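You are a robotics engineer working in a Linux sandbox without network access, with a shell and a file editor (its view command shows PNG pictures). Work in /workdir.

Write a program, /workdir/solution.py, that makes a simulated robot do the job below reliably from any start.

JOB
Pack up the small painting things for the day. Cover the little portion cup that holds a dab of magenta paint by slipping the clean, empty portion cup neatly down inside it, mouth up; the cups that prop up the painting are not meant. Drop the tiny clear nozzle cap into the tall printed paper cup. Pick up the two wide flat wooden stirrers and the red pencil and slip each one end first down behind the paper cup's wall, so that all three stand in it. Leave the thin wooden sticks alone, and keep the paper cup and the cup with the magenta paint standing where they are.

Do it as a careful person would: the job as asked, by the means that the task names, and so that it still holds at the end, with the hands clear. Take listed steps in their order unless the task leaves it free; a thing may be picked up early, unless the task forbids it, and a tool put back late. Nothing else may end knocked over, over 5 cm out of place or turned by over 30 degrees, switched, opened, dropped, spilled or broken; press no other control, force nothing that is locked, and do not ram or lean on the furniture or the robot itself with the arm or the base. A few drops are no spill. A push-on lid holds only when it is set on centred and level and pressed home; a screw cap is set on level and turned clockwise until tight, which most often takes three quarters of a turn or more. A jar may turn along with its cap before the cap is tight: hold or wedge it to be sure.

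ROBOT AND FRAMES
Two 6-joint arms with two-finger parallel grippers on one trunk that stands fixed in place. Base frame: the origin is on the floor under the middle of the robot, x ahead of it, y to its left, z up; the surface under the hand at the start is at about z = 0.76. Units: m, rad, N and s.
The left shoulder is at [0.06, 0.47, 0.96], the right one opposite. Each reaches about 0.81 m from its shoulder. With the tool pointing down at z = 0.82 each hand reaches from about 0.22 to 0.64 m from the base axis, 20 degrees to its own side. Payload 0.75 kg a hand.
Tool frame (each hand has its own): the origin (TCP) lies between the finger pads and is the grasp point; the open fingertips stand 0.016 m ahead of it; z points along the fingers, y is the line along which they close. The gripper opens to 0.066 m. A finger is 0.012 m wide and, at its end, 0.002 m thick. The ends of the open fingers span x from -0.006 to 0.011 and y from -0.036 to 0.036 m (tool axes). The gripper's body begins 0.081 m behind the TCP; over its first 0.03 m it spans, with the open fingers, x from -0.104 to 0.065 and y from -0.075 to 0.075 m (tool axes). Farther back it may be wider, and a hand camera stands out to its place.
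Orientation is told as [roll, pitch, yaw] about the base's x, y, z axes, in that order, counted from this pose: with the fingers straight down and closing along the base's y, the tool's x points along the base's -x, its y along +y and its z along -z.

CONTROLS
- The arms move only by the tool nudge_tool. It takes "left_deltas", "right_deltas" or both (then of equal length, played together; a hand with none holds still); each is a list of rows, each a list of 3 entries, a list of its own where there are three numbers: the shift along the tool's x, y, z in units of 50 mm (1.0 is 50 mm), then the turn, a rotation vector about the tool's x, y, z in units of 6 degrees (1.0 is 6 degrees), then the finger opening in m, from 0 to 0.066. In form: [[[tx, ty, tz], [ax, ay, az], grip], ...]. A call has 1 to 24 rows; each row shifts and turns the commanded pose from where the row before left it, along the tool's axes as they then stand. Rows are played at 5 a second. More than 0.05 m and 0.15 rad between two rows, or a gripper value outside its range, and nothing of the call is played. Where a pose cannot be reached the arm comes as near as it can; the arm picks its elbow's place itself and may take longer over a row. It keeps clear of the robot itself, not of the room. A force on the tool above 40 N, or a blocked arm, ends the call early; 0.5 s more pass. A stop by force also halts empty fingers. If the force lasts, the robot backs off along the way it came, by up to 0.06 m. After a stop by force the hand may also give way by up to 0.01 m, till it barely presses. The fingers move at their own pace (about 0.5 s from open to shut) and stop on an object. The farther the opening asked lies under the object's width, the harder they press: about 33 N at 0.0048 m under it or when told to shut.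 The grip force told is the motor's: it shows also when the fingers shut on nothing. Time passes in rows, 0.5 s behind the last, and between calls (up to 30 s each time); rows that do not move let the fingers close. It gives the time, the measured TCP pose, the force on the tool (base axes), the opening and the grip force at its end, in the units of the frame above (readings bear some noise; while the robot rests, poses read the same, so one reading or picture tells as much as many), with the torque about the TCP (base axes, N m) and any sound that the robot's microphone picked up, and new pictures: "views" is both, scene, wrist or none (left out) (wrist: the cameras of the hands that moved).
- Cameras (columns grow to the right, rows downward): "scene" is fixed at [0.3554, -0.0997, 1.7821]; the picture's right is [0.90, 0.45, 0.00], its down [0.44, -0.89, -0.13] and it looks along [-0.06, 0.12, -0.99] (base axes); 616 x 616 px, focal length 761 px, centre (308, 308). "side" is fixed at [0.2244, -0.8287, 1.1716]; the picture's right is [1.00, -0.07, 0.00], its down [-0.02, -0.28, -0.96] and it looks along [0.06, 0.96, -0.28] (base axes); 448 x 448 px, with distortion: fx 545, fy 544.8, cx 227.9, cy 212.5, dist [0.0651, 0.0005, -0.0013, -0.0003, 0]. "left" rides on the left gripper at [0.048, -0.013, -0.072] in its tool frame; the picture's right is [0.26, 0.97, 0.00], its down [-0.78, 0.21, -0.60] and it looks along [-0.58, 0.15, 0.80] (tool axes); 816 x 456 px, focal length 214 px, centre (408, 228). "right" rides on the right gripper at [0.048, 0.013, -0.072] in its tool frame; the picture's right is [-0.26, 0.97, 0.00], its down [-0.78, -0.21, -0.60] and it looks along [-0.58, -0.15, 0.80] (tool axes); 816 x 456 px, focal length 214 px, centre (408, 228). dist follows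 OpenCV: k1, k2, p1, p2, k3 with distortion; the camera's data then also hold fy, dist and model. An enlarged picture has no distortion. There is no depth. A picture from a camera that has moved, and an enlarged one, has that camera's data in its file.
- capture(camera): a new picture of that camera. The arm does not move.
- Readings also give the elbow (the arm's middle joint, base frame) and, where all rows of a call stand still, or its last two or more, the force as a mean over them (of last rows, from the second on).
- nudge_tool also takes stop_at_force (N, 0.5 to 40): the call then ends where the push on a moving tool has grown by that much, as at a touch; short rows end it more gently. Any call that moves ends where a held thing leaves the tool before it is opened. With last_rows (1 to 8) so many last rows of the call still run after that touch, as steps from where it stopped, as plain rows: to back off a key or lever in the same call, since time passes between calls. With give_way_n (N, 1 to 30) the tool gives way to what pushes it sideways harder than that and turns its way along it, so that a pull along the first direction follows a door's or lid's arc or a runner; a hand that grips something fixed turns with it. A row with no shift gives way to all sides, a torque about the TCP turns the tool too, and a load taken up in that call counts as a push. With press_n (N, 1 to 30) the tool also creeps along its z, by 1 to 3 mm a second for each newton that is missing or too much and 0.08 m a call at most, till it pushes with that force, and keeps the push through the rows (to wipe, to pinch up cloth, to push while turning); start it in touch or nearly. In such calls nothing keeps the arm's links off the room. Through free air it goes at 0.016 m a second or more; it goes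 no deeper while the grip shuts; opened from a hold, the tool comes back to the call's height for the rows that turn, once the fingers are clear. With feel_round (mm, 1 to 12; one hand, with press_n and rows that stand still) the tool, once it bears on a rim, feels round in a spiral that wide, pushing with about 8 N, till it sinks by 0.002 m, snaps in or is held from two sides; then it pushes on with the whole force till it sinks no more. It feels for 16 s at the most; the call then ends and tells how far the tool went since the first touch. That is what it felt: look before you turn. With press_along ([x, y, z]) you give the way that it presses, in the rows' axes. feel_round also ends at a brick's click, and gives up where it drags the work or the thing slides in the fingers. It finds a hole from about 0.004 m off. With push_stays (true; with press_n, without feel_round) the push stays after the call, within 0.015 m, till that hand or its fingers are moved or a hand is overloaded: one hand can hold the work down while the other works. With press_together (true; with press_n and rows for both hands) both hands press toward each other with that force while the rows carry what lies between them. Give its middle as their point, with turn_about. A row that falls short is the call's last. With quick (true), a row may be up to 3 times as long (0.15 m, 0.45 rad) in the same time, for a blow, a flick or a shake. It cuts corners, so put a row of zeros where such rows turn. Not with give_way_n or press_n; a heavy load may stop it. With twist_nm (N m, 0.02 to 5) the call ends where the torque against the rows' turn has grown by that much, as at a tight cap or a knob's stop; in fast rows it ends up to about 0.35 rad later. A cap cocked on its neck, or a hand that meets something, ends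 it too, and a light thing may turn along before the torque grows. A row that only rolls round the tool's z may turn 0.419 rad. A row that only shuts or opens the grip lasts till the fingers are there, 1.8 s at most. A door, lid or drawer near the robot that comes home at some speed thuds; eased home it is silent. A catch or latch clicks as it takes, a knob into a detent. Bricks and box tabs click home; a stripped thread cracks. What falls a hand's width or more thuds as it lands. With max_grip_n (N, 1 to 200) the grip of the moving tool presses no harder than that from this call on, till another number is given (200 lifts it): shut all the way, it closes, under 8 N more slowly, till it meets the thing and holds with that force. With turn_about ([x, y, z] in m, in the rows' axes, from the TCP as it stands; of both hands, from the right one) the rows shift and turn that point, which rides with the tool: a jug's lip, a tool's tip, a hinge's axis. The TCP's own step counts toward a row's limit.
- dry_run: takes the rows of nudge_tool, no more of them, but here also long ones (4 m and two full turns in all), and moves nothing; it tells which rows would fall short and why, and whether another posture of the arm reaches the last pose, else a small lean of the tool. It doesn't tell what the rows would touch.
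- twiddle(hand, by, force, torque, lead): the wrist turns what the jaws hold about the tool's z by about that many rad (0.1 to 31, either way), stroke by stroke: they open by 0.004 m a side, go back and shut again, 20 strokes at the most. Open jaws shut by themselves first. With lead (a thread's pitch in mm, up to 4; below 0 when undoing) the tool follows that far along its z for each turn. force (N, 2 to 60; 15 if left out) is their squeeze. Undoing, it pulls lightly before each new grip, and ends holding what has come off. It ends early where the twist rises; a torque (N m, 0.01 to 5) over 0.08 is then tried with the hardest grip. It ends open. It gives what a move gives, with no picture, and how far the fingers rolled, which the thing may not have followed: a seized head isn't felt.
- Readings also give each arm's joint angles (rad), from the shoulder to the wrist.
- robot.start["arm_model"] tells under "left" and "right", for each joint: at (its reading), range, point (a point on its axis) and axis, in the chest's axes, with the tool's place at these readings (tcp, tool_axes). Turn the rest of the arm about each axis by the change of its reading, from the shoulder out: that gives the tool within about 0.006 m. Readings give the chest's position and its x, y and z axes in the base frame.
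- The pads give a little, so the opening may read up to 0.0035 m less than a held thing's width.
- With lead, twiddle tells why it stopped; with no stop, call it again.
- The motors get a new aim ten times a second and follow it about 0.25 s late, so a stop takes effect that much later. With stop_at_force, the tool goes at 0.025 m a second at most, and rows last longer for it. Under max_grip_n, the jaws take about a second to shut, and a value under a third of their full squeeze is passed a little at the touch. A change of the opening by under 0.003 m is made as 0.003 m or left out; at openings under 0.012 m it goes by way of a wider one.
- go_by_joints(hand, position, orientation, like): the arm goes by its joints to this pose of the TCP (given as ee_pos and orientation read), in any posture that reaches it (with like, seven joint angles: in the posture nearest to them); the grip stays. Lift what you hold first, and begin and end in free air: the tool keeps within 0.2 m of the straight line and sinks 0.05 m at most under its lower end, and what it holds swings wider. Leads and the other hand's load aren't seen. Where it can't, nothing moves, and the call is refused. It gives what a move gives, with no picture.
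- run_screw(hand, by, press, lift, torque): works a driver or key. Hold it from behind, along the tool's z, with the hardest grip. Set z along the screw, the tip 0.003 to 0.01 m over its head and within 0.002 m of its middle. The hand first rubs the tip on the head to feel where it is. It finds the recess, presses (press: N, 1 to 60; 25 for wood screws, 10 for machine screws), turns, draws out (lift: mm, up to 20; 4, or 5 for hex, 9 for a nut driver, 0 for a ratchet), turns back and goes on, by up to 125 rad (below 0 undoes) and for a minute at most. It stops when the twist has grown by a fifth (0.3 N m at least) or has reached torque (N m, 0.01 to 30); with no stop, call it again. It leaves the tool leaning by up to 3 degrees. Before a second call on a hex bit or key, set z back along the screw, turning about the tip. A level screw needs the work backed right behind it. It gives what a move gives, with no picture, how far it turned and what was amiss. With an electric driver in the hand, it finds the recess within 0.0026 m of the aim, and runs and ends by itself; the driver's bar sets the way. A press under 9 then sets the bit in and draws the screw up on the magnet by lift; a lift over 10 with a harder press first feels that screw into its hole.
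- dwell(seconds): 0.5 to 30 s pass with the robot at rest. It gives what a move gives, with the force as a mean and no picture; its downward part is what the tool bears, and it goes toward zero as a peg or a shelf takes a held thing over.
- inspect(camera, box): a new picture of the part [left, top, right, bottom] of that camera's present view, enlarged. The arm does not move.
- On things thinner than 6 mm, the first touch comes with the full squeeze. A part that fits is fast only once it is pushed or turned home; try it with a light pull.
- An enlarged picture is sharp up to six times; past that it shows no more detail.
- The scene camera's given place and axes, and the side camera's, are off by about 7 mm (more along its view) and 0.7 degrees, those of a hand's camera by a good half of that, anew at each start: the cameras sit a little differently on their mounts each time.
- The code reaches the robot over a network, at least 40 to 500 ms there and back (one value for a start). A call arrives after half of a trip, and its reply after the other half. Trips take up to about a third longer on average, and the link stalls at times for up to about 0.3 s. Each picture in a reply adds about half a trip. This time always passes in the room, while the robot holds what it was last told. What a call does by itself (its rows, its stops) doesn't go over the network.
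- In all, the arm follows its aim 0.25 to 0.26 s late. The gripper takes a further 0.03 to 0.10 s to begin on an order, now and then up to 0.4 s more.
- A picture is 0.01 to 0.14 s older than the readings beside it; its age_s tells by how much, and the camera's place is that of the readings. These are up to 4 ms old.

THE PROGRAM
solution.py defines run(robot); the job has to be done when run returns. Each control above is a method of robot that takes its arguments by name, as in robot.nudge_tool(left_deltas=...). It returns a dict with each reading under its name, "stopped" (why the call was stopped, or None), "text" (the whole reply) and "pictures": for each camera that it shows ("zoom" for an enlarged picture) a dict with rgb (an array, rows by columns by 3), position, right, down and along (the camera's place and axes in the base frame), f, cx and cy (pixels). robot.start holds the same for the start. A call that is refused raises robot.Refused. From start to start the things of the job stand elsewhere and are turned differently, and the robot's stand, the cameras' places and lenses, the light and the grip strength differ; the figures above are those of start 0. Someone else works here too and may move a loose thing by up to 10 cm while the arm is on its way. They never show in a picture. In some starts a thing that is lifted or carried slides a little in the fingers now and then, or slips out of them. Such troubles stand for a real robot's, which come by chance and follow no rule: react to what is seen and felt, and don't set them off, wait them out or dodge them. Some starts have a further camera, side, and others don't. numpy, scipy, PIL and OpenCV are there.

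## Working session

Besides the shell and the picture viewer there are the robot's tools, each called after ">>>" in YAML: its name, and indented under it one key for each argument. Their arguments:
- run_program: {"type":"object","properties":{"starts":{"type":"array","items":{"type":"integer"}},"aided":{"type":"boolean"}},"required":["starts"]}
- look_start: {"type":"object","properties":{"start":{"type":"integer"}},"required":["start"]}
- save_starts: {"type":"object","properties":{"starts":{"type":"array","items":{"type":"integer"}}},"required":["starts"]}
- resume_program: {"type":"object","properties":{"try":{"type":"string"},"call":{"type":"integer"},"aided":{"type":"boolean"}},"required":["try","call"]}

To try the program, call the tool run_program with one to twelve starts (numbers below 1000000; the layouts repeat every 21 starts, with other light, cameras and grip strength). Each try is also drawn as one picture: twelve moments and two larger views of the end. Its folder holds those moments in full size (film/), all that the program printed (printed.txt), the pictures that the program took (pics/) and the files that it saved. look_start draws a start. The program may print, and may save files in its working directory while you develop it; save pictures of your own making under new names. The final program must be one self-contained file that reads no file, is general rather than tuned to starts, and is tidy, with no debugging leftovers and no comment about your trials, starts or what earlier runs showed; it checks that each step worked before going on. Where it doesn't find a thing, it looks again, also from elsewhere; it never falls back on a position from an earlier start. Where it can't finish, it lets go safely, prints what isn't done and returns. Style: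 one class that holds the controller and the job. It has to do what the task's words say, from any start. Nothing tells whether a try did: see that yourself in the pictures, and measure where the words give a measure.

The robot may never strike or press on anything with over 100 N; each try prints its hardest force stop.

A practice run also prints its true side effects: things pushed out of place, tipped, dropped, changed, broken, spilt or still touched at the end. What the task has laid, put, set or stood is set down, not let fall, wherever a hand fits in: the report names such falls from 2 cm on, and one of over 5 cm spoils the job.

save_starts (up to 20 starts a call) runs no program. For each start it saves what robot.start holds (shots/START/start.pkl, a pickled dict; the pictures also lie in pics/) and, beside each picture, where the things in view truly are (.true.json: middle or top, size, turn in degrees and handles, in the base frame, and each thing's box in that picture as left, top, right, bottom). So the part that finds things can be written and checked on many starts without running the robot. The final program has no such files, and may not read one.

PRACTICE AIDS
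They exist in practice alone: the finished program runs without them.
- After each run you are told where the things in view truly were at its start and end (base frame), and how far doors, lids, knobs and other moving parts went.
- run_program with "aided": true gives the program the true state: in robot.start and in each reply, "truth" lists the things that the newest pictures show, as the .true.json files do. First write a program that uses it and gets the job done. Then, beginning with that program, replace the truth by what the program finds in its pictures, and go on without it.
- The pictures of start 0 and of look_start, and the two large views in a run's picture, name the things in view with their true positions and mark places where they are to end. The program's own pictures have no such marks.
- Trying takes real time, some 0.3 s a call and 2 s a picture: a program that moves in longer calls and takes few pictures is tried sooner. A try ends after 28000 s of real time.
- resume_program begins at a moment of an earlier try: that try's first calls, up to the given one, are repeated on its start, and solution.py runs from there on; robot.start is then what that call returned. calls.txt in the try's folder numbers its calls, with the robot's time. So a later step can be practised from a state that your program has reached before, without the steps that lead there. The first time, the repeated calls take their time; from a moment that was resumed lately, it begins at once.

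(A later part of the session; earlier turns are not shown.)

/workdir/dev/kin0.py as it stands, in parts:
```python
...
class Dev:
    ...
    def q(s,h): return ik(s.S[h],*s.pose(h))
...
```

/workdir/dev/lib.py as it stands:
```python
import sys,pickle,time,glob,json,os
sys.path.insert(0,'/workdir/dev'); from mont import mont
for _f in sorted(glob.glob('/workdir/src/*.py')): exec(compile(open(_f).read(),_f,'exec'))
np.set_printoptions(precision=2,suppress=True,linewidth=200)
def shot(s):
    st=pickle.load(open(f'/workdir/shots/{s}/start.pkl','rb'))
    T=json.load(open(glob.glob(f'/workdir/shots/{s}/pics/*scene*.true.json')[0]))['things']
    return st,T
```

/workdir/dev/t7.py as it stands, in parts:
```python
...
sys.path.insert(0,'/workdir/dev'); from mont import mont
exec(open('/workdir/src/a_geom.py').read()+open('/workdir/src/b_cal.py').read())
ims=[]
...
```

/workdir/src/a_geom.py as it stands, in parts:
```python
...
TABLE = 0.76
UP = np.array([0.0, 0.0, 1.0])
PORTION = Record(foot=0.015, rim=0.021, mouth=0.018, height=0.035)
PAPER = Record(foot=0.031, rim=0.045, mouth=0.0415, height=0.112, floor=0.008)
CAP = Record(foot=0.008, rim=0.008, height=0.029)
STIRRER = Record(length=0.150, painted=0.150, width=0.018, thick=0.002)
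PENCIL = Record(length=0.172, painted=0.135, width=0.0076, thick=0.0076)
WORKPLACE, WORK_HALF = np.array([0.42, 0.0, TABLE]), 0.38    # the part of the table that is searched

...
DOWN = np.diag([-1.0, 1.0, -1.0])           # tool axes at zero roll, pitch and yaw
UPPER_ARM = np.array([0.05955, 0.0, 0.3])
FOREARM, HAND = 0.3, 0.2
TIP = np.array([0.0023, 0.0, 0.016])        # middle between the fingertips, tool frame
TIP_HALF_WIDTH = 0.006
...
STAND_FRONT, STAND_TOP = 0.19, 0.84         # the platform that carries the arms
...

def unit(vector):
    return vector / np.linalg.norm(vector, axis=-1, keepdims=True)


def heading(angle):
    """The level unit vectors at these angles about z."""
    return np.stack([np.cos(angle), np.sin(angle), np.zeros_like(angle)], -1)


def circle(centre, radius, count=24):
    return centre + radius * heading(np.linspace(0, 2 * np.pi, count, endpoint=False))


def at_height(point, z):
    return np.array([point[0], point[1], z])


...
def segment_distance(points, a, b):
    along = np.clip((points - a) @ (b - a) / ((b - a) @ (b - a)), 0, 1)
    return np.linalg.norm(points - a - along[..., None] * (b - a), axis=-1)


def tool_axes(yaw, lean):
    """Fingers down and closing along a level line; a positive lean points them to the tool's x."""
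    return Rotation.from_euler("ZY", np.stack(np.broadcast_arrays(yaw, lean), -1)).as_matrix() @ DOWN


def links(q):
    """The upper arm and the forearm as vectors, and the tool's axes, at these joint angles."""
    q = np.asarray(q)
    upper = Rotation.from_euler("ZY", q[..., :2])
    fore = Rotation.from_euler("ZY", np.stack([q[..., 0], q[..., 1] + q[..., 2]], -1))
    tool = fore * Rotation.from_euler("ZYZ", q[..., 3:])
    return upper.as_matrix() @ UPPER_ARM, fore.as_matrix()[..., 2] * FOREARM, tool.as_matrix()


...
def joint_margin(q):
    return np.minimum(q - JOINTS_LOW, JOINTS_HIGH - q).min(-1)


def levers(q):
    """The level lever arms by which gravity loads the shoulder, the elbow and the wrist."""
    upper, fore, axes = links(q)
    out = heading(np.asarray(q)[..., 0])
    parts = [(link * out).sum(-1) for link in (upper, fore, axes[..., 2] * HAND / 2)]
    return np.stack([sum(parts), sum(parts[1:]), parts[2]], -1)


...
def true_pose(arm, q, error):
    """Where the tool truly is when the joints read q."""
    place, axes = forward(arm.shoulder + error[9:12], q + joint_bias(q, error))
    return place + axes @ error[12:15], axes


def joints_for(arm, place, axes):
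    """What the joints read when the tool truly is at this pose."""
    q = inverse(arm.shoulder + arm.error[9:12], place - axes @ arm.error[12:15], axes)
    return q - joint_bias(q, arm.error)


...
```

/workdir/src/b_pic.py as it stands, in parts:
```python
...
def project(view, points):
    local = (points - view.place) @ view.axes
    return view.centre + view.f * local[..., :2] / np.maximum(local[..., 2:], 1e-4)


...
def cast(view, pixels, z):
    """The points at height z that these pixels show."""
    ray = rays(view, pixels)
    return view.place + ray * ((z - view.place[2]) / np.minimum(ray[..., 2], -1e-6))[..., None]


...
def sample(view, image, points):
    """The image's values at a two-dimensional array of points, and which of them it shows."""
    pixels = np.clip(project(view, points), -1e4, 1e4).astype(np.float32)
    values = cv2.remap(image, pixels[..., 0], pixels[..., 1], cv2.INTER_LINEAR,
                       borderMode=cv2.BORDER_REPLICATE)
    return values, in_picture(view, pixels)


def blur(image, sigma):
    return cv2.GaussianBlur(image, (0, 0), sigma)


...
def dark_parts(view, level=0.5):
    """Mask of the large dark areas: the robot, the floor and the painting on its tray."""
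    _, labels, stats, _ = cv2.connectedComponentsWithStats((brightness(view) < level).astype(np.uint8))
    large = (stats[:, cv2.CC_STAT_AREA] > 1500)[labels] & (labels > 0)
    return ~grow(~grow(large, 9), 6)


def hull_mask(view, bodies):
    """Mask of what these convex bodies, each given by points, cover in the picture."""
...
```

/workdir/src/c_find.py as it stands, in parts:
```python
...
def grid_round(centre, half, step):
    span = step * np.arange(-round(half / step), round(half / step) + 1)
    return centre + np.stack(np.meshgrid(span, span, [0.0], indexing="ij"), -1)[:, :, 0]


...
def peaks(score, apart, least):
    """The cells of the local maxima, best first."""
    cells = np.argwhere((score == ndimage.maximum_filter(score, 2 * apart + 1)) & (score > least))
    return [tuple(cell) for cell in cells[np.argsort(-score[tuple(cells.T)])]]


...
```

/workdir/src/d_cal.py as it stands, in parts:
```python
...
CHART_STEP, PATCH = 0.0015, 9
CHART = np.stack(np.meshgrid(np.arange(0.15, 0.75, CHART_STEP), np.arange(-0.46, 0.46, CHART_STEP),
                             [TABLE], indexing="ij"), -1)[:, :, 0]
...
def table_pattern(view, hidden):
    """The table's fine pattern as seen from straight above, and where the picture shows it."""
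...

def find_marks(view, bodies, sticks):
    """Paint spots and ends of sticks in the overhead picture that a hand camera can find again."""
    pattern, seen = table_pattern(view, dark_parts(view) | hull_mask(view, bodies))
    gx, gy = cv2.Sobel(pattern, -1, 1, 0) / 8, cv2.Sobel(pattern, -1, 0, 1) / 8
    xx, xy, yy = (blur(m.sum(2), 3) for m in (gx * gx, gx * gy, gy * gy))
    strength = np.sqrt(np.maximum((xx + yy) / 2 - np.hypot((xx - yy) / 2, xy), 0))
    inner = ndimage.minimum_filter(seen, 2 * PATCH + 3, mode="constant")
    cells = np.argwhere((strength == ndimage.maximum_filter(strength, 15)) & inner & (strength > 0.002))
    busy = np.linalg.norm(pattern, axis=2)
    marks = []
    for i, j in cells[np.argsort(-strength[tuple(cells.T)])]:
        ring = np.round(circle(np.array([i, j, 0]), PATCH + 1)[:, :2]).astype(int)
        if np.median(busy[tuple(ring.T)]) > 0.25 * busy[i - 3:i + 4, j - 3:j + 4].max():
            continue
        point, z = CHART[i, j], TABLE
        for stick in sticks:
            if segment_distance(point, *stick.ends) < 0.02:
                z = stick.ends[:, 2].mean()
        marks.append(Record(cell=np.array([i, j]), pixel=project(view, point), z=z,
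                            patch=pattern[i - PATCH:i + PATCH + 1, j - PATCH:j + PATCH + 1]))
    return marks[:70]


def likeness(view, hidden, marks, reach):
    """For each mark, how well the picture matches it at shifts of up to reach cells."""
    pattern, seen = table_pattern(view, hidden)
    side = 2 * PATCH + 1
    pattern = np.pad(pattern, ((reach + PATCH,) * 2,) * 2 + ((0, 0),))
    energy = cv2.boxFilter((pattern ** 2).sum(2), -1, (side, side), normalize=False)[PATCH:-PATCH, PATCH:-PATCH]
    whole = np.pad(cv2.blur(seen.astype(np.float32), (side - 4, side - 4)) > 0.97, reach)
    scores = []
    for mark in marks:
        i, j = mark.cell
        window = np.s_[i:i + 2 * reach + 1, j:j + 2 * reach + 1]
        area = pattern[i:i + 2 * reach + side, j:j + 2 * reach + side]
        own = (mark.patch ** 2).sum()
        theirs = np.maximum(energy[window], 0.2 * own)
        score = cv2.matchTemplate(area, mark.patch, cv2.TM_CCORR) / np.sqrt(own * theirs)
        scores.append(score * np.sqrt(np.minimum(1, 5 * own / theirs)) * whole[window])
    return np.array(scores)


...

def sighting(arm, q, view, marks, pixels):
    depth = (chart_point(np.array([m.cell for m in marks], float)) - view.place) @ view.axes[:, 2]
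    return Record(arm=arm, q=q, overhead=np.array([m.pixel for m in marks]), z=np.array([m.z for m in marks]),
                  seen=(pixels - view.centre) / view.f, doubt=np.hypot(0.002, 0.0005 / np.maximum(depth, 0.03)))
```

```bash
cd /workdir; python3 - <<'E'
p='/workdir/src/d_cal.py'; s=open(p).read()
a=s.index('def find_marks'); b=s.index('def likeness')
s=s[:a]+'''def find_marks(view, bodies, sticks):
    """Paint spots and ends of sticks in the overhead picture that a hand camera can find again."""
    pattern, seen = table_pattern(view, dark_parts(view, 0.65) | hull_mask(view, bodies))
    gx, gy = cv2.Sobel(pattern, -1, 1, 0) / 8, cv2.Sobel(pattern, -1, 0, 1) / 8
    xx, xy, yy = (blur(m.sum(2), 3) for m in (gx * gx, gx * gy, gy * gy))
    strength = np.sqrt(np.maximum((xx + yy) / 2 - np.hypot((xx - yy) / 2, xy), 0))
    inner = ndimage.minimum_filter(seen, 2 * PATCH - 3, mode="constant")
    inner[:PATCH + 1] = inner[-PATCH - 1:] = inner[:, :PATCH + 1] = inner[:, -PATCH - 1:] = False
    busy = np.linalg.norm(pattern, axis=2)
    spots = []
    for stick in sticks:
        way = unit(stick.ends[1] - stick.ends[0])
        for point in stick.ends.mean(0) + np.outer([-1, 1], way) * (stick.shape.painted / 2 - 0.002):
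            on_table = cast(view, project(view, point), TABLE)
            cell = np.clip(np.round((on_table - CHART[0, 0])[:2] / CHART_STEP), 0, np.array(inner.shape) - 1)
            spots.append((*cell.astype(int), point[2]))
    for i, j in peaks(strength * inner, 7, 0.002):
        ring = np.round(circle(np.array([i, j, 0]), PATCH + 1)[:, :2]).astype(int)
        alone = np.median(busy[tuple(ring.T)]) < 0.35 * busy[i - 3:i + 4, j - 3:j + 4].max()
        if alone and all(segment_distance(CHART[i, j], *stick.ends) > 0.02 for stick in sticks):
            spots.append((i, j, TABLE))
    return [Record(cell=np.array([i, j]), pixel=project(view, CHART[i, j]), z=z,
                   patch=pattern[i - PATCH:i + PATCH + 1, j - PATCH:j + PATCH + 1])
            for i, j, z in spots if inner[i, j]][:60]


'''+s[b:]
a=s.index('def sighting')
s=s[:a]+'''def sighting(arm, q, view, marks, pixels):
    z = np.array([mark.z for mark in marks])
    depth = (cast(view, pixels, z) - view.place) @ view.axes[:, 2]
    return Record(arm=arm, q=q, overhead=np.array([mark.pixel for mark in marks]), z=z,
                  seen=(pixels - view.centre) / view.f, doubt=np.hypot(0.002, 0.0005 / np.maximum(depth, 0.03)))


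'''
open(p,'w').write(s)
p='/workdir/src/c_find.py'; s=open(p).read()
open(p,'w').write(s.rstrip('\n')+'\n\n\n')
p='/workdir/src/a_geom.py'; s=open(p).read()
open(p,'w').write(s.rstrip('\n')+'\n\n\n')
E
cat > src/e_plan.py <<'E'
# ---------------------------------------------------------------------------- planning

def hand_parts(width):
    """The hand as tapered boxes, each by its front and its back: x from, x to, |y| from, |y| to, z."""
    w = width / 2
    return np.array([
        [[-0.005, 0.009, w, w + 0.002, 0.016], [-0.028, 0.028, w, w + 0.022, -0.040]],      # fingers
        [[-0.028, 0.028, w, w + 0.022, -0.040], [-0.028, 0.028, w, w + 0.022, -0.075]],
        [[-0.032, 0.032, 0.0, 0.076, -0.075], [-0.032, 0.032, 0.0, 0.076, -0.110]],         # their rail
        [[0.030, 0.066, 0.0, 0.026, -0.063], [0.030, 0.066, 0.0, 0.026, -0.095]],           # cameras
        [[-0.105, -0.03, 0.0, 0.024, -0.081], [-0.122, -0.03, 0.0, 0.024, -0.142]],
        [[-0.045, 0.045, 0.0, 0.045, -0.110], [-0.045, 0.045, 0.0, 0.045, -0.240]]])        # wrist


def hand_corners(width):
    return np.array([[[face[i], sign * face[3], face[4]] for face in part for i in (0, 1) for sign in (-1, 1)]
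                     for part in hand_parts(width)])


def clearance(place, axes, width, points, load=None):
    """For each tool pose, how far the hand and its load stay from the points and the table.

    The fingers and the load may touch the table; the rest counts as 0.02 nearer to it than it is.
    """
    near = np.linalg.norm(points - place.mean(0), axis=1) < 0.28 + np.ptp(place, axis=0).max()
    local = ((points[near] - place[:, None]) @ axes).astype(np.float32)
    x, y, z = local[..., 0], abs(local[..., 1]), local[..., 2]
    gap = (place[:, 2:] + axes[:, 2] @ hand_corners(width)[2:].reshape(-1, 3).T).min(1) - TABLE - 0.02
    for front, back in hand_parts(width).astype(np.float32):
        share = np.clip((z - front[4]) / (back[4] - front[4]), 0, 1)
        x0, x1, y0, y1, z0 = (a + share * (b - a) for a, b in zip(front, back))
        square = (x - np.clip(x, x0, x1)) ** 2 + (y - np.clip(y, y0, y1)) ** 2 + (z - z0) ** 2
        gap = np.minimum(gap, np.sqrt(square.min(1, initial=1)))
    if load:
        way, length = unit(load.ends[1] - load.ends[0]), np.linalg.norm(load.ends[1] - load.ends[0])
        along = (local - load.ends[0]) @ way
        radial = np.linalg.norm(local - load.ends[0] - along[..., None] * way, axis=-1)
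        apart = np.hypot(np.maximum(radial - load.radius, 0), along - np.clip(along, 0, length))
        gap = np.minimum(gap, apart.min(1, initial=1))
    return gap


def surface(thing):
    """Points all over a thing."""
    first, last = thing.ends
    shares = np.linspace(0, 1, int(np.linalg.norm(last - first) / 0.008) + 2)
    if thing.shape in (STIRRER, PENCIL):
        side = unit(np.cross(UP, last - first) + 1e-9) * thing.shape.width / 2
        return np.vstack([first + np.outer(shares, last - first) + k * side for k in (-1, 1)])
    radii = thing.shape.foot + shares * (thing.shape.rim - thing.shape.foot)
    return np.vstack([circle(first + share * (last - first), radius, int(radius / 0.0011))
                      for share, radius in zip(shares, radii)])


def fixed_obstacles(view):
    """Points on the robot's platform and over the tray and jars at the back of the table."""
    stand = np.array(list(product(STAND_FRONT - np.array([0, 0.03, 0.06]), np.arange(-0.5, 0.5, 0.02), [STAND_TOP])))
    grid = grid_round(WORKPLACE + UP * 0.02, WORK_HALF, 0.015)
    dark, seen = sample(view, dark_parts(view, 0.6).astype(np.float32), grid)
    taken = (dark > 0.5) & seen & (grid[..., 0] > WORKPLACE[0])
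    inner = ndimage.binary_erosion(ndimage.binary_closing(taken, iterations=2), iterations=3)
    sparse = np.indices(taken.shape).sum(0) % 3 == 0
    return np.vstack([stand, grid[taken & ~inner] + UP * 0.02, grid[inner & sparse] + UP * 0.045])


def rate(arm, places, axes, width, points, load=None, enough=0.015):
    """Marks for ways of the tool, given by some places on each; 0 is best and below -1 is unfit."""
    margin = joint_margin(joints_for(arm, places, axes[:, None])).min(1)
    marks = np.full(len(axes), -9.0)
    fit = np.flatnonzero(margin > 0)
    for part in np.array_split(fit, len(fit) // 40 + 1) if len(fit) else []:
        gap = np.min([clearance(places[part, k], axes[part], width, points, load) for k in range(places.shape[1])], 0)
        marks[part] = -1.5 * np.maximum(1 - gap / enough, 0) ** 2 - 0.4 * np.maximum(1 - margin[part] / 0.25, 0) ** 2
    return marks


def above(places, heights):
    return places[:, None] + np.outer(heights, UP)


def upright_grasps(arm, spot, hold, width, points):
    """Ways to bring the point hold of the tool down to a spot: yaws, leans and their marks."""
    yaws, leans = np.meshgrid(np.radians(np.arange(-180, 180, 10.0)), np.radians(np.arange(-35, 36, 5.0)))
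    axes = tool_axes(yaws.ravel(), leans.ravel())
    marks = rate(arm, above(spot - axes @ hold, [0, 0.04, 0.09]), axes, width, points)
    return yaws, leans, marks.reshape(yaws.shape)


def stick_grasp(stick, end, side, lean):
    """The tool's pose for pinching a lying stick near an end. The rest points to side of its x."""
    way = unit(stick.ends[1 - end] - stick.ends[end])
    axes = tool_axes(np.arctan2(-side * way[1], -side * way[0]), side * lean)
    spot = stick.ends[end] + way * STICK_INSET
    return at_height(spot, TABLE + TIP_HALF_WIDTH * abs(np.sin(lean))) - axes @ TIP, axes


def insertions(arm, paper, load, width, points):
    """Ways to slip a held stick into the paper cup along its length, and their marks."""
    towards, tilt, back, roll = np.array(list(product(
        np.radians(np.arange(-180, 180, 30.0)), np.radians([8, 16, 24]), [0.004, 0.014],
        np.radians(np.arange(0, 360, 15.0))))).T
    down = -np.cos(tilt)[:, None] * UP - np.sin(tilt)[:, None] * heading(towards)
    across = heading(towards + np.pi / 2)
    across = np.cos(roll)[:, None] * across + np.sin(roll)[:, None] * np.cross(down, across)
    way = unit(load.ends[1] - load.ends[0])
    closing = unit(np.array([0, 1, 0]) - way[1] * way)
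    axes = np.stack([down, across, np.cross(down, across)], -1) @ np.array([way, closing, np.cross(way, closing)])
    foot = paper.ends[0] + UP * (PAPER.floor + STICK_DROP) - back[:, None] * heading(towards)
    stroke = (PAPER.height + 0.012 - PAPER.floor) / np.cos(tilt)
    places = (foot - axes @ load.ends[1])[:, None] - (np.outer(stroke, [0, 0.2, 1])[..., None] * down[:, None])
    marks = rate(arm, places, axes, width, points, load)
    return Record(places=places, axes=axes, towards=towards, tilt=tilt, foot=foot, down=down, marks=marks)


def route(arm, goal, points):
    """Joint angles from where the arm is to the goal, arching over what is in the way."""
    shares = np.linspace(0, 1, 31)[:, None]
    best = None
    for arch in (0.0, 0.08, 0.16, 0.28, 0.42, 0.6):
        path = arm.q + shares * (goal - arm.q)
        path[:, 1] -= arch * np.sin(np.pi * shares[:, 0]) ** 0.7
        place, axes = true_pose(arm, path, arm.error)
        gap = clearance(place, axes, arm.grip if not arm.load else arm.width, points, arm.load)
        reaching = np.vstack([TIP, arm.load.ends]) if arm.load else TIP[None]
        gap = np.minimum(gap, (place[:, 2:] + axes[:, 2] @ reaching.T).min(1) - TABLE)
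        rise = 0.03 * np.minimum(shares[:, 0] * 4, 1)
        short = (np.minimum(np.minimum(gap[0] + rise, gap[-1] + rise[::-1]), 0.03) - gap).max()
        if best is None or short < best[0]:
            best = short, gap.min(), path
        if short < 0.004:
            break
    return best[2] if best[1] > 0 or best[0] < 0.004 else None


E
python3 - <<'E'
p='/workdir/src/a_geom.py'; s=open(p).read()
s=s.replace('''WORKPLACE, WORK_HALF''','''STICK_INSET = 0.018                         # a stick is held this far from its end
STICK_DROP = 0.006                          # and let go this far over the cup's floor
WORKPLACE, WORK_HALF''',1)
open(p,'w').write(s)
E
cat > dev/t10.py <<'E'
exec(open('/workdir/dev/lib.py').read())
arms=[Record(name=n,shoulder=np.array([0.06,y,0.96]),error=np.zeros(18)) for n,y in(('left',.47),('right',-.47))]
def things(T):
    out=[]
    for t in T:
        c=np.array(t['centre']); sh={'paper cup':PAPER,'clean portion cup':PORTION,'nozzle cap':CAP,'pencil':PENCIL,'wide stirrer':STIRRER}.get(t['name'])
        if sh is None: continue
        e=c+np.outer([-.5,.5],heading(np.radians(t['yaw'])))*sh.length if sh in(PENCIL,STIRRER) else at_height(c,TABLE)+np.outer([0,sh.height],UP)
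        out.append(Record(shape=sh,ends=e))
    return out
stand=np.array(list(product(STAND_FRONT - np.array([0, 0.03, 0.06]), np.arange(-0.5, 0.5, 0.02), [STAND_TOP])))
for s in range(0,21):
    st,T=shot(s); th=things(T); P=[t for t in th if t.shape is PORTION]; paper=[t for t in th if t.shape is PAPER]
    if len(P)<2 or not paper: print(s,'hidden'); continue
    paper=paper[0]
    def pts(*skip): return np.vstack([stand]+[surface(t) for t in th if not any(t is k for k in skip)])
    t0=time.time(); o=f'{s}: '
    hold=TIP-[0,0,0.010]
    for a in arms:
        Y,Ln,m=upright_grasps(a,P[0].ends[1],hold,0.066,pts(P[0])); m2=upright_grasps(a,P[1].ends[1]+UP*0.012,hold,0.055,pts(*P))[2]
        tot=m+m2.max(1,keepdims=True)-0.6*Ln**2; i=np.unravel_index(tot.argmax(),tot.shape); o+=f'cup {a.name[0]} {tot.max():.2f} y{np.degrees(Y[i]):.0f} l{np.degrees(Ln[i]):.0f}; '
    o+=f'{time.time()-t0:.1f}s '
    for t in th:
        if t.shape not in(PENCIL,STIRRER): continue
        res=[]; t0=time.time()
        for a,end,side,lean in product(arms,(0,1),(1,-1),np.radians([-10,0,12,24])):
            p,R=stick_grasp(t,end,side,lean); m=rate(a,above(p[None],[0,0.04,0.09]),R[None],0.034,pts(t,*P[:1]),enough=0.008)[0]
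            if m<-1: continue
            load=Record(ends=(t.ends[[end,1-end]]-p)@R,radius=t.shape.width/2)
            I=insertions(a,paper,load,0.034,np.vstack([stand,surface(paper),surface(P[1])])); k=I.marks.argmax()
            res.append((round(m+I.marks[k],2),a.name[0],side,round(np.degrees(lean)),int((I.marks>-0.1).sum())))
        res.sort(key=lambda r:(-r[0],abs(r[3]))); o+=f'\n    {"P" if t.shape is PENCIL else "S"} {len(res)} '+' '.join(f'{r[0]}{r[1]}{r[2]:+d}/{r[3]}/{r[4]}' for r in res[:4])+f' {time.time()-t0:.0f}s'
    print(o,flush=True)
E
timeout 550 python3 dev/t10.py
```

```text
Traceback (most recent call last):
  File "/workdir/dev/t10.py", line 20, in <module>
    Y,Ln,m=upright_grasps(a,P[0].ends[1],hold,0.066,pts(P[0])); m2=upright_grasps(a,P[1].ends[1]+UP*0.012,hold,0.055,pts(*P))[2]
           ~~~~~~~~~~~~~~^^^^^^^^^^^^^^^^^^^^^^^^^^^^^^^^^^^^^
  File "/workdir/src/e_plan.py", line 85, in upright_grasps
    marks = rate(arm, above(spot - axes @ hold, [0, 0.04, 0.09]), axes, width, points)
  File "/workdir/src/e_plan.py", line 68, in rate
    margin = joint_margin(joints_for(arm, places, axes[:, None])).min(1)
                          ~~~~~~~~~~^^^^^^^^^^^^^^^^^^^^^^^^^^^^
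  File "/workdir/src/a_geom.py", line 149, in joints_for
    q = inverse(arm.shoulder + arm.error[9:12], place - axes @ arm.error[12:15], axes)
  File "/workdir/src/a_geom.py", line 107, in inverse
    fore = Rotation.from_euler("ZY", np.stack([waist, pitch + bend], -1)).as_matrix()
           ~~~~~~~~~~~~~~~~~~~^^^^^^^^^^^^^^^^^^^^^^^^^^^^^^^^^^^^^^^^^^^
  File "scipy/spatial/transform/_rotation.pyx", line 1428, in scipy.spatial.transform._rotation.Rotation.from_euler
  File "scipy/spatial/transform/_rotation.pyx", line 541, in scipy.spatial.transform._rotation._format_angles
ValueError: Expected `angles` to be at most 2-dimensional with width equal to number of axes specified, got (540, 3, 2) for shape
```

```bash
cd /workdir; python3 - <<'E'
p='/workdir/src/a_geom.py'; s=open(p).read()
s=s.replace('''def unit(vector):''','''def swing(yaw, pitch):
    """The rotations by pitch about y and then by yaw about z."""
    yaw, pitch = np.broadcast_arrays(yaw, pitch)
    a, b, c, d = np.cos(yaw), np.sin(yaw), np.cos(pitch), np.sin(pitch)
    return np.stack([a * c, -b, a * d, b * c, a, b * d, -d, 0 * d, c], -1).reshape(*yaw.shape, 3, 3)


def unit(vector):''')
s=s.replace('''Rotation.from_euler("ZY", np.stack(np.broadcast_arrays(yaw, lean), -1)).as_matrix() @ DOWN''','''swing(yaw, lean) @ DOWN''')
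s=s.replace('''    q = np.asarray(q)
    upper = Rotation.from_euler("ZY", q[..., :2])
    fore = Rotation.from_euler("ZY", np.stack([q[..., 0], q[..., 1] + q[..., 2]], -1))
    tool = fore * Rotation.from_euler("ZYZ", q[..., 3:])
    return upper.as_matrix() @ UPPER_ARM, fore.as_matrix()[..., 2] * FOREARM, tool.as_matrix()
''','''    waist, shoulder, elbow, twist, wrist, roll = np.moveaxis(q, -1, 0)
    fore = swing(waist, shoulder + elbow)
    return swing(waist, shoulder) @ UPPER_ARM, fore[..., 2] * FOREARM, fore @ swing(twist, wrist) @ swing(roll, 0)
''')
s=s.replace('''    fore = Rotation.from_euler("ZY", np.stack([waist, pitch + bend], -1)).as_matrix()
    m = fore.swapaxes(-1, -2) @ axes
''','''    m = swing(waist, pitch + bend).swapaxes(-1, -2) @ axes
''')
s=s.replace("heading(np.asarray(q)[..., 0])","heading(q[..., 0])")
open(p,'w').write(s)
E
timeout 570 python3 dev/t10.py
```

```text
0: cup l -0.01 y-70 l-5; cup r -0.35 y170 l35; 0.3s 
    S 15 -0.0l+1/0/27 -0.0l+1/0/27 -0.0l+1/12/61 -0.0l-1/12/55 2s
    S 13 -0.0l+1/0/27 -0.0l+1/0/27 -0.0l+1/12/61 -0.0l-1/12/55 1s
    P 2 -0.0r-1/0/176 -0.0r-1/-10/65 0s
1: cup l -0.02 y-60 l-10; cup r -9.17 y-180 l-30; 0.1s 
    S 14 -0.0l+1/0/23 -0.09l-1/12/53 -0.1l-1/0/2 -0.13l+1/12/60 1s
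    S 14 -0.0l+1/0/23 -0.0l+1/0/23 -0.0l+1/12/60 -0.0l-1/12/53 1s
    P 5 -0.0r-1/0/89 -0.0r-1/-10/27 -0.0r-1/12/161 -0.19r+1/12/175 0s
2: cup l -0.00 y-80 l-5; cup r -0.67 y170 l35; 0.2s 
    S 15 -0.0l+1/0/26 -0.0l+1/0/26 -0.0l+1/12/62 -0.0l-1/12/57 1s
    S 13 -0.0l+1/0/26 -0.0l+1/0/26 -0.0l-1/12/57 -0.0l+1/12/62 1s
    P 14 -0.0r+1/0/250 -0.0r-1/0/182 -0.0r+1/0/250 -0.0r-1/0/182 2s
3: cup l -0.04 y-40 l-15; cup r -1.79 y50 l-35; 0.1s 
    S 6 -0.01l-1/12/22 -0.15l-1/0/0 -0.27l+1/12/22 -0.38l+1/0/4 0s
    S 12 -0.0l+1/12/22 -0.0l-1/12/22 -0.04l+1/0/4 -0.05l+1/0/4 0s
    P 9 -0.0r+1/0/172 -0.0r-1/0/124 -0.0r+1/12/232 -0.0r-1/12/216 1s
4: cup l -0.01 y-50 l-5; cup r -0.31 y0 l-35; 0.3s 
    S 14 -0.0l+1/0/12 -0.04l+1/0/12 -0.05l-1/12/43 -0.06l+1/12/44 1s
    S 13 -0.0l+1/0/12 -0.0l+1/0/12 -0.02l-1/12/43 -0.03l+1/12/44 1s
    P 5 -0.0r-1/0/176 -0.08r-1/12/300 -0.1r+1/12/322 -0.12r+1/0/239 1s
5: cup l -0.00 y-120 l-5; cup r -0.94 y-10 l-35; 0.3s 
    S 14 -0.0l+1/0/26 -0.0l+1/0/26 -0.02l+1/12/62 -0.02l-1/12/57 1s
    S 13 -0.0l+1/0/26 -0.0l+1/0/26 -0.0l-1/12/57 -0.0l+1/12/62 1s
    P 8 -0.0r+1/0/250 -0.0r-1/0/184 -0.0r+1/-10/95 -0.0r-1/-10/66 1s
6: cup l -0.05 y-60 l-15; cup r -1.05 y-20 l-35; 0.2s 
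    S 14 -0.0l+1/0/11 -0.0l+1/0/11 -0.0l+1/12/40 -0.0l-1/12/36 1s
    S 15 -0.0l+1/0/11 -0.0l+1/12/40 -0.0l-1/12/36 -0.0l-1/24/47 2s
    P 5 -0.0r-1/0/210 -0.03r-1/-10/78 -0.04r+1/0/277 -0.23r-1/12/346 1s
7: cup l -0.00 y-110 l-5; cup r -1.93 y60 l-35; 0.2s 
    S 15 -0.0l+1/0/34 -0.0l+1/0/34 -0.01l+1/12/74 -0.02l-1/12/67 1s
    S 15 -0.0l+1/0/34 -0.0l+1/0/34 -0.0l+1/12/74 -0.0l-1/12/67 1s
    P 8 -0.0r+1/0/139 -0.0r-1/0/104 -0.0r+1/-10/45 -0.0r-1/-10/37 1s
8: cup l -0.02 y-50 l-10; cup r -1.46 y-180 l35; 0.2s 
    S 12 -0.0l+1/0/14 -0.04l+1/0/14 -0.09l-1/12/44 -0.1l-1/0/0 1s
    S 14 -0.0l+1/0/14 -0.0l+1/0/14 -0.0l+1/12/47 -0.0l-1/12/44 1s
    P 8 -0.0r+1/0/210 -0.0r-1/0/154 -0.0r+1/-10/104 -0.0r-1/-10/52 1s
9: cup l -0.00 y-100 l-5; cup r -0.25 y-10 l-25; 0.2s 
    S 15 -0.0l+1/0/26 -0.0l+1/0/26 -0.0l+1/12/62 -0.0l-1/12/54 1s
    S 13 -0.0l+1/0/26 -0.0l+1/0/26 -0.0l-1/12/54 -0.0l+1/12/62 1s
    P 16 -0.0r+1/0/250 -0.0r-1/0/178 -0.0r+1/-10/95 -0.0r-1/-10/61 2s
10: cup l -0.07 y-50 l-20; cup r -0.21 y160 l25; 0.2s 
    S 12 -0.0l+1/12/20 -0.0l-1/12/17 -0.01l-1/24/26 -0.02l+1/24/25 0s
    S 14 -0.0l-1/12/17 -0.0l-1/24/26 -0.03l+1/12/20 -0.08l+1/0/4 1s
    P 8 -0.0r+1/0/270 -0.0r-1/0/181 -0.0r+1/-10/139 -0.0r-1/-10/62 2s
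11: cup l -0.02 y-70 l-5; cup r -1.59 y50 l-20; 0.2s 
    S 14 -0.0l+1/0/19 -0.0l+1/0/19 -0.0l+1/12/52 -0.0l-1/12/48 1s
    S 13 -0.0l+1/0/19 -0.0l+1/0/19 -0.0l+1/12/52 -0.0l-1/12/48 1s
    P 8 -0.0r+1/0/208 -0.0r-1/0/145 -0.0r+1/-10/96 -0.0r-1/-10/52 1s
12: cup l -0.00 y-110 l-5; cup r -1.81 y60 l-35; 0.2s 
    S 15 -0.0l+1/0/30 -0.0l+1/0/30 -0.01l+1/12/70 -0.02l-1/12/64 2s
    S 14 -0.0l+1/0/30 -0.0l+1/0/30 -0.0l-1/12/64 -0.0l+1/12/70 2s
    P 8 -0.0r+1/0/169 -0.0r-1/0/122 -0.0r+1/-10/62 -0.0r-1/-10/41 1s
13: cup l -0.03 y-50 l-5; cup r -1.86 y60 l-35; 0.2s 
    S 15 -0.0l+1/0/33 -0.0l+1/0/33 -0.01l+1/12/79 -0.02l-1/12/73 2s
    S 15 -0.0l+1/0/33 -0.0l+1/0/33 -0.0l+1/12/79 -0.0l-1/12/73 2s
    P 8 -0.0r+1/-10/57 -0.0r-1/-10/41 -0.0r+1/12/224 -0.0r+1/24/229 1s
14: cup l -0.00 y-70 l-5; cup r -1.47 y-170 l35; 0.2s 
    S 15 -0.0l+1/0/30 -0.0l+1/0/30 -0.01l+1/12/70 -0.02l-1/12/64 2s
    S 15 -0.0l+1/0/30 -0.0l+1/12/70 -0.0l-1/12/64 -0.0l-1/24/78 2s
    P 8 -0.0r+1/0/169 -0.0r-1/0/122 -0.0r+1/-10/62 -0.0r-1/-10/41 1s
15: cup l -0.01 y-60 l-5; cup r -1.65 y50 l-25; 0.2s 
    S 14 -0.0l+1/0/24 -0.0l+1/0/24 -0.0l+1/12/57 -0.0l-1/12/49 1s
    S 14 -0.0l+1/0/24 -0.0l+1/0/24 -0.0l+1/12/57 -0.0l-1/12/49 1s
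    P 10 -0.0r+1/0/203 -0.0r-1/0/151 -0.0r-1/-10/52 -0.0r+1/-10/94 1s
16: cup l -0.01 y-90 l-5; cup r -1.54 y60 l-15; 0.2s 
    S 8 -0.0l+1/0/30 -0.0l+1/12/75 -0.0l-1/12/70 -0.0l+1/24/93 1s
    S 13 -0.0l+1/0/30 -0.0l+1/0/30 -0.0l-1/12/70 -0.0l+1/12/75 1s
    P 8 -0.0r+1/0/263 -0.0r-1/0/205 -0.0r+1/-10/97 -0.0r-1/-10/64 1s
17: cup l -0.02 y-70 l-10; cup r -1.16 y0 l-35; 0.2s 
    S 14 -0.0l+1/0/14 -0.0l+1/0/14 -0.0l+1/12/47 -0.0l-1/12/41 1s
    S 8 -0.0l+1/0/14 -0.0l+1/12/47 -0.0l-1/12/41 -0.0l-1/24/54 1s
    P 8 -0.0r+1/0/210 -0.0r-1/0/148 -0.0r+1/-10/104 -0.0r-1/-10/51 1s
18: cup l -0.00 y-110 l-5; cup r -0.23 y-180 l30; 0.2s 
    S 15 -0.0l+1/0/26 -0.0l+1/12/62 -0.0l-1/12/57 -0.0l-1/24/73 2s
    S 13 -0.0l+1/0/26 -0.0l+1/0/26 -0.0l-1/12/57 -0.0l+1/12/62 1s
    P 8 -0.0r+1/0/250 -0.0r-1/0/184 -0.0r+1/-10/95 -0.0r-1/-10/68 2s
19: cup l -0.00 y-90 l-5; cup r -0.73 y-10 l-35; 0.3s 
    S 12 -0.0l+1/0/26 -0.0l+1/0/26 -0.03l+1/12/62 -0.1l-1/0/2 1s
    S 13 -0.0l+1/0/26 -0.0l+1/0/26 -0.0l-1/12/57 -0.0l+1/12/62 1s
    P 8 -0.0r+1/0/250 -0.0r-1/0/185 -0.0r+1/-10/95 -0.0r-1/-10/68 2s
20: cup l -0.04 y-40 l-15; cup r -1.79 y50 l-35; 0.1s 
    S 10 -0.0l+1/12/22 -0.0l-1/12/22 -0.04l+1/0/4 -0.15l-1/0/0 1s
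    S 12 -0.0l+1/12/22 -0.0l-1/12/22 -0.04l+1/0/4 -0.08l-1/24/35 1s
    P 7 -0.0r+1/0/172 -0.0r-1/0/124 -0.0r-1/-10/41 -0.0r+1/12/232 1s
```

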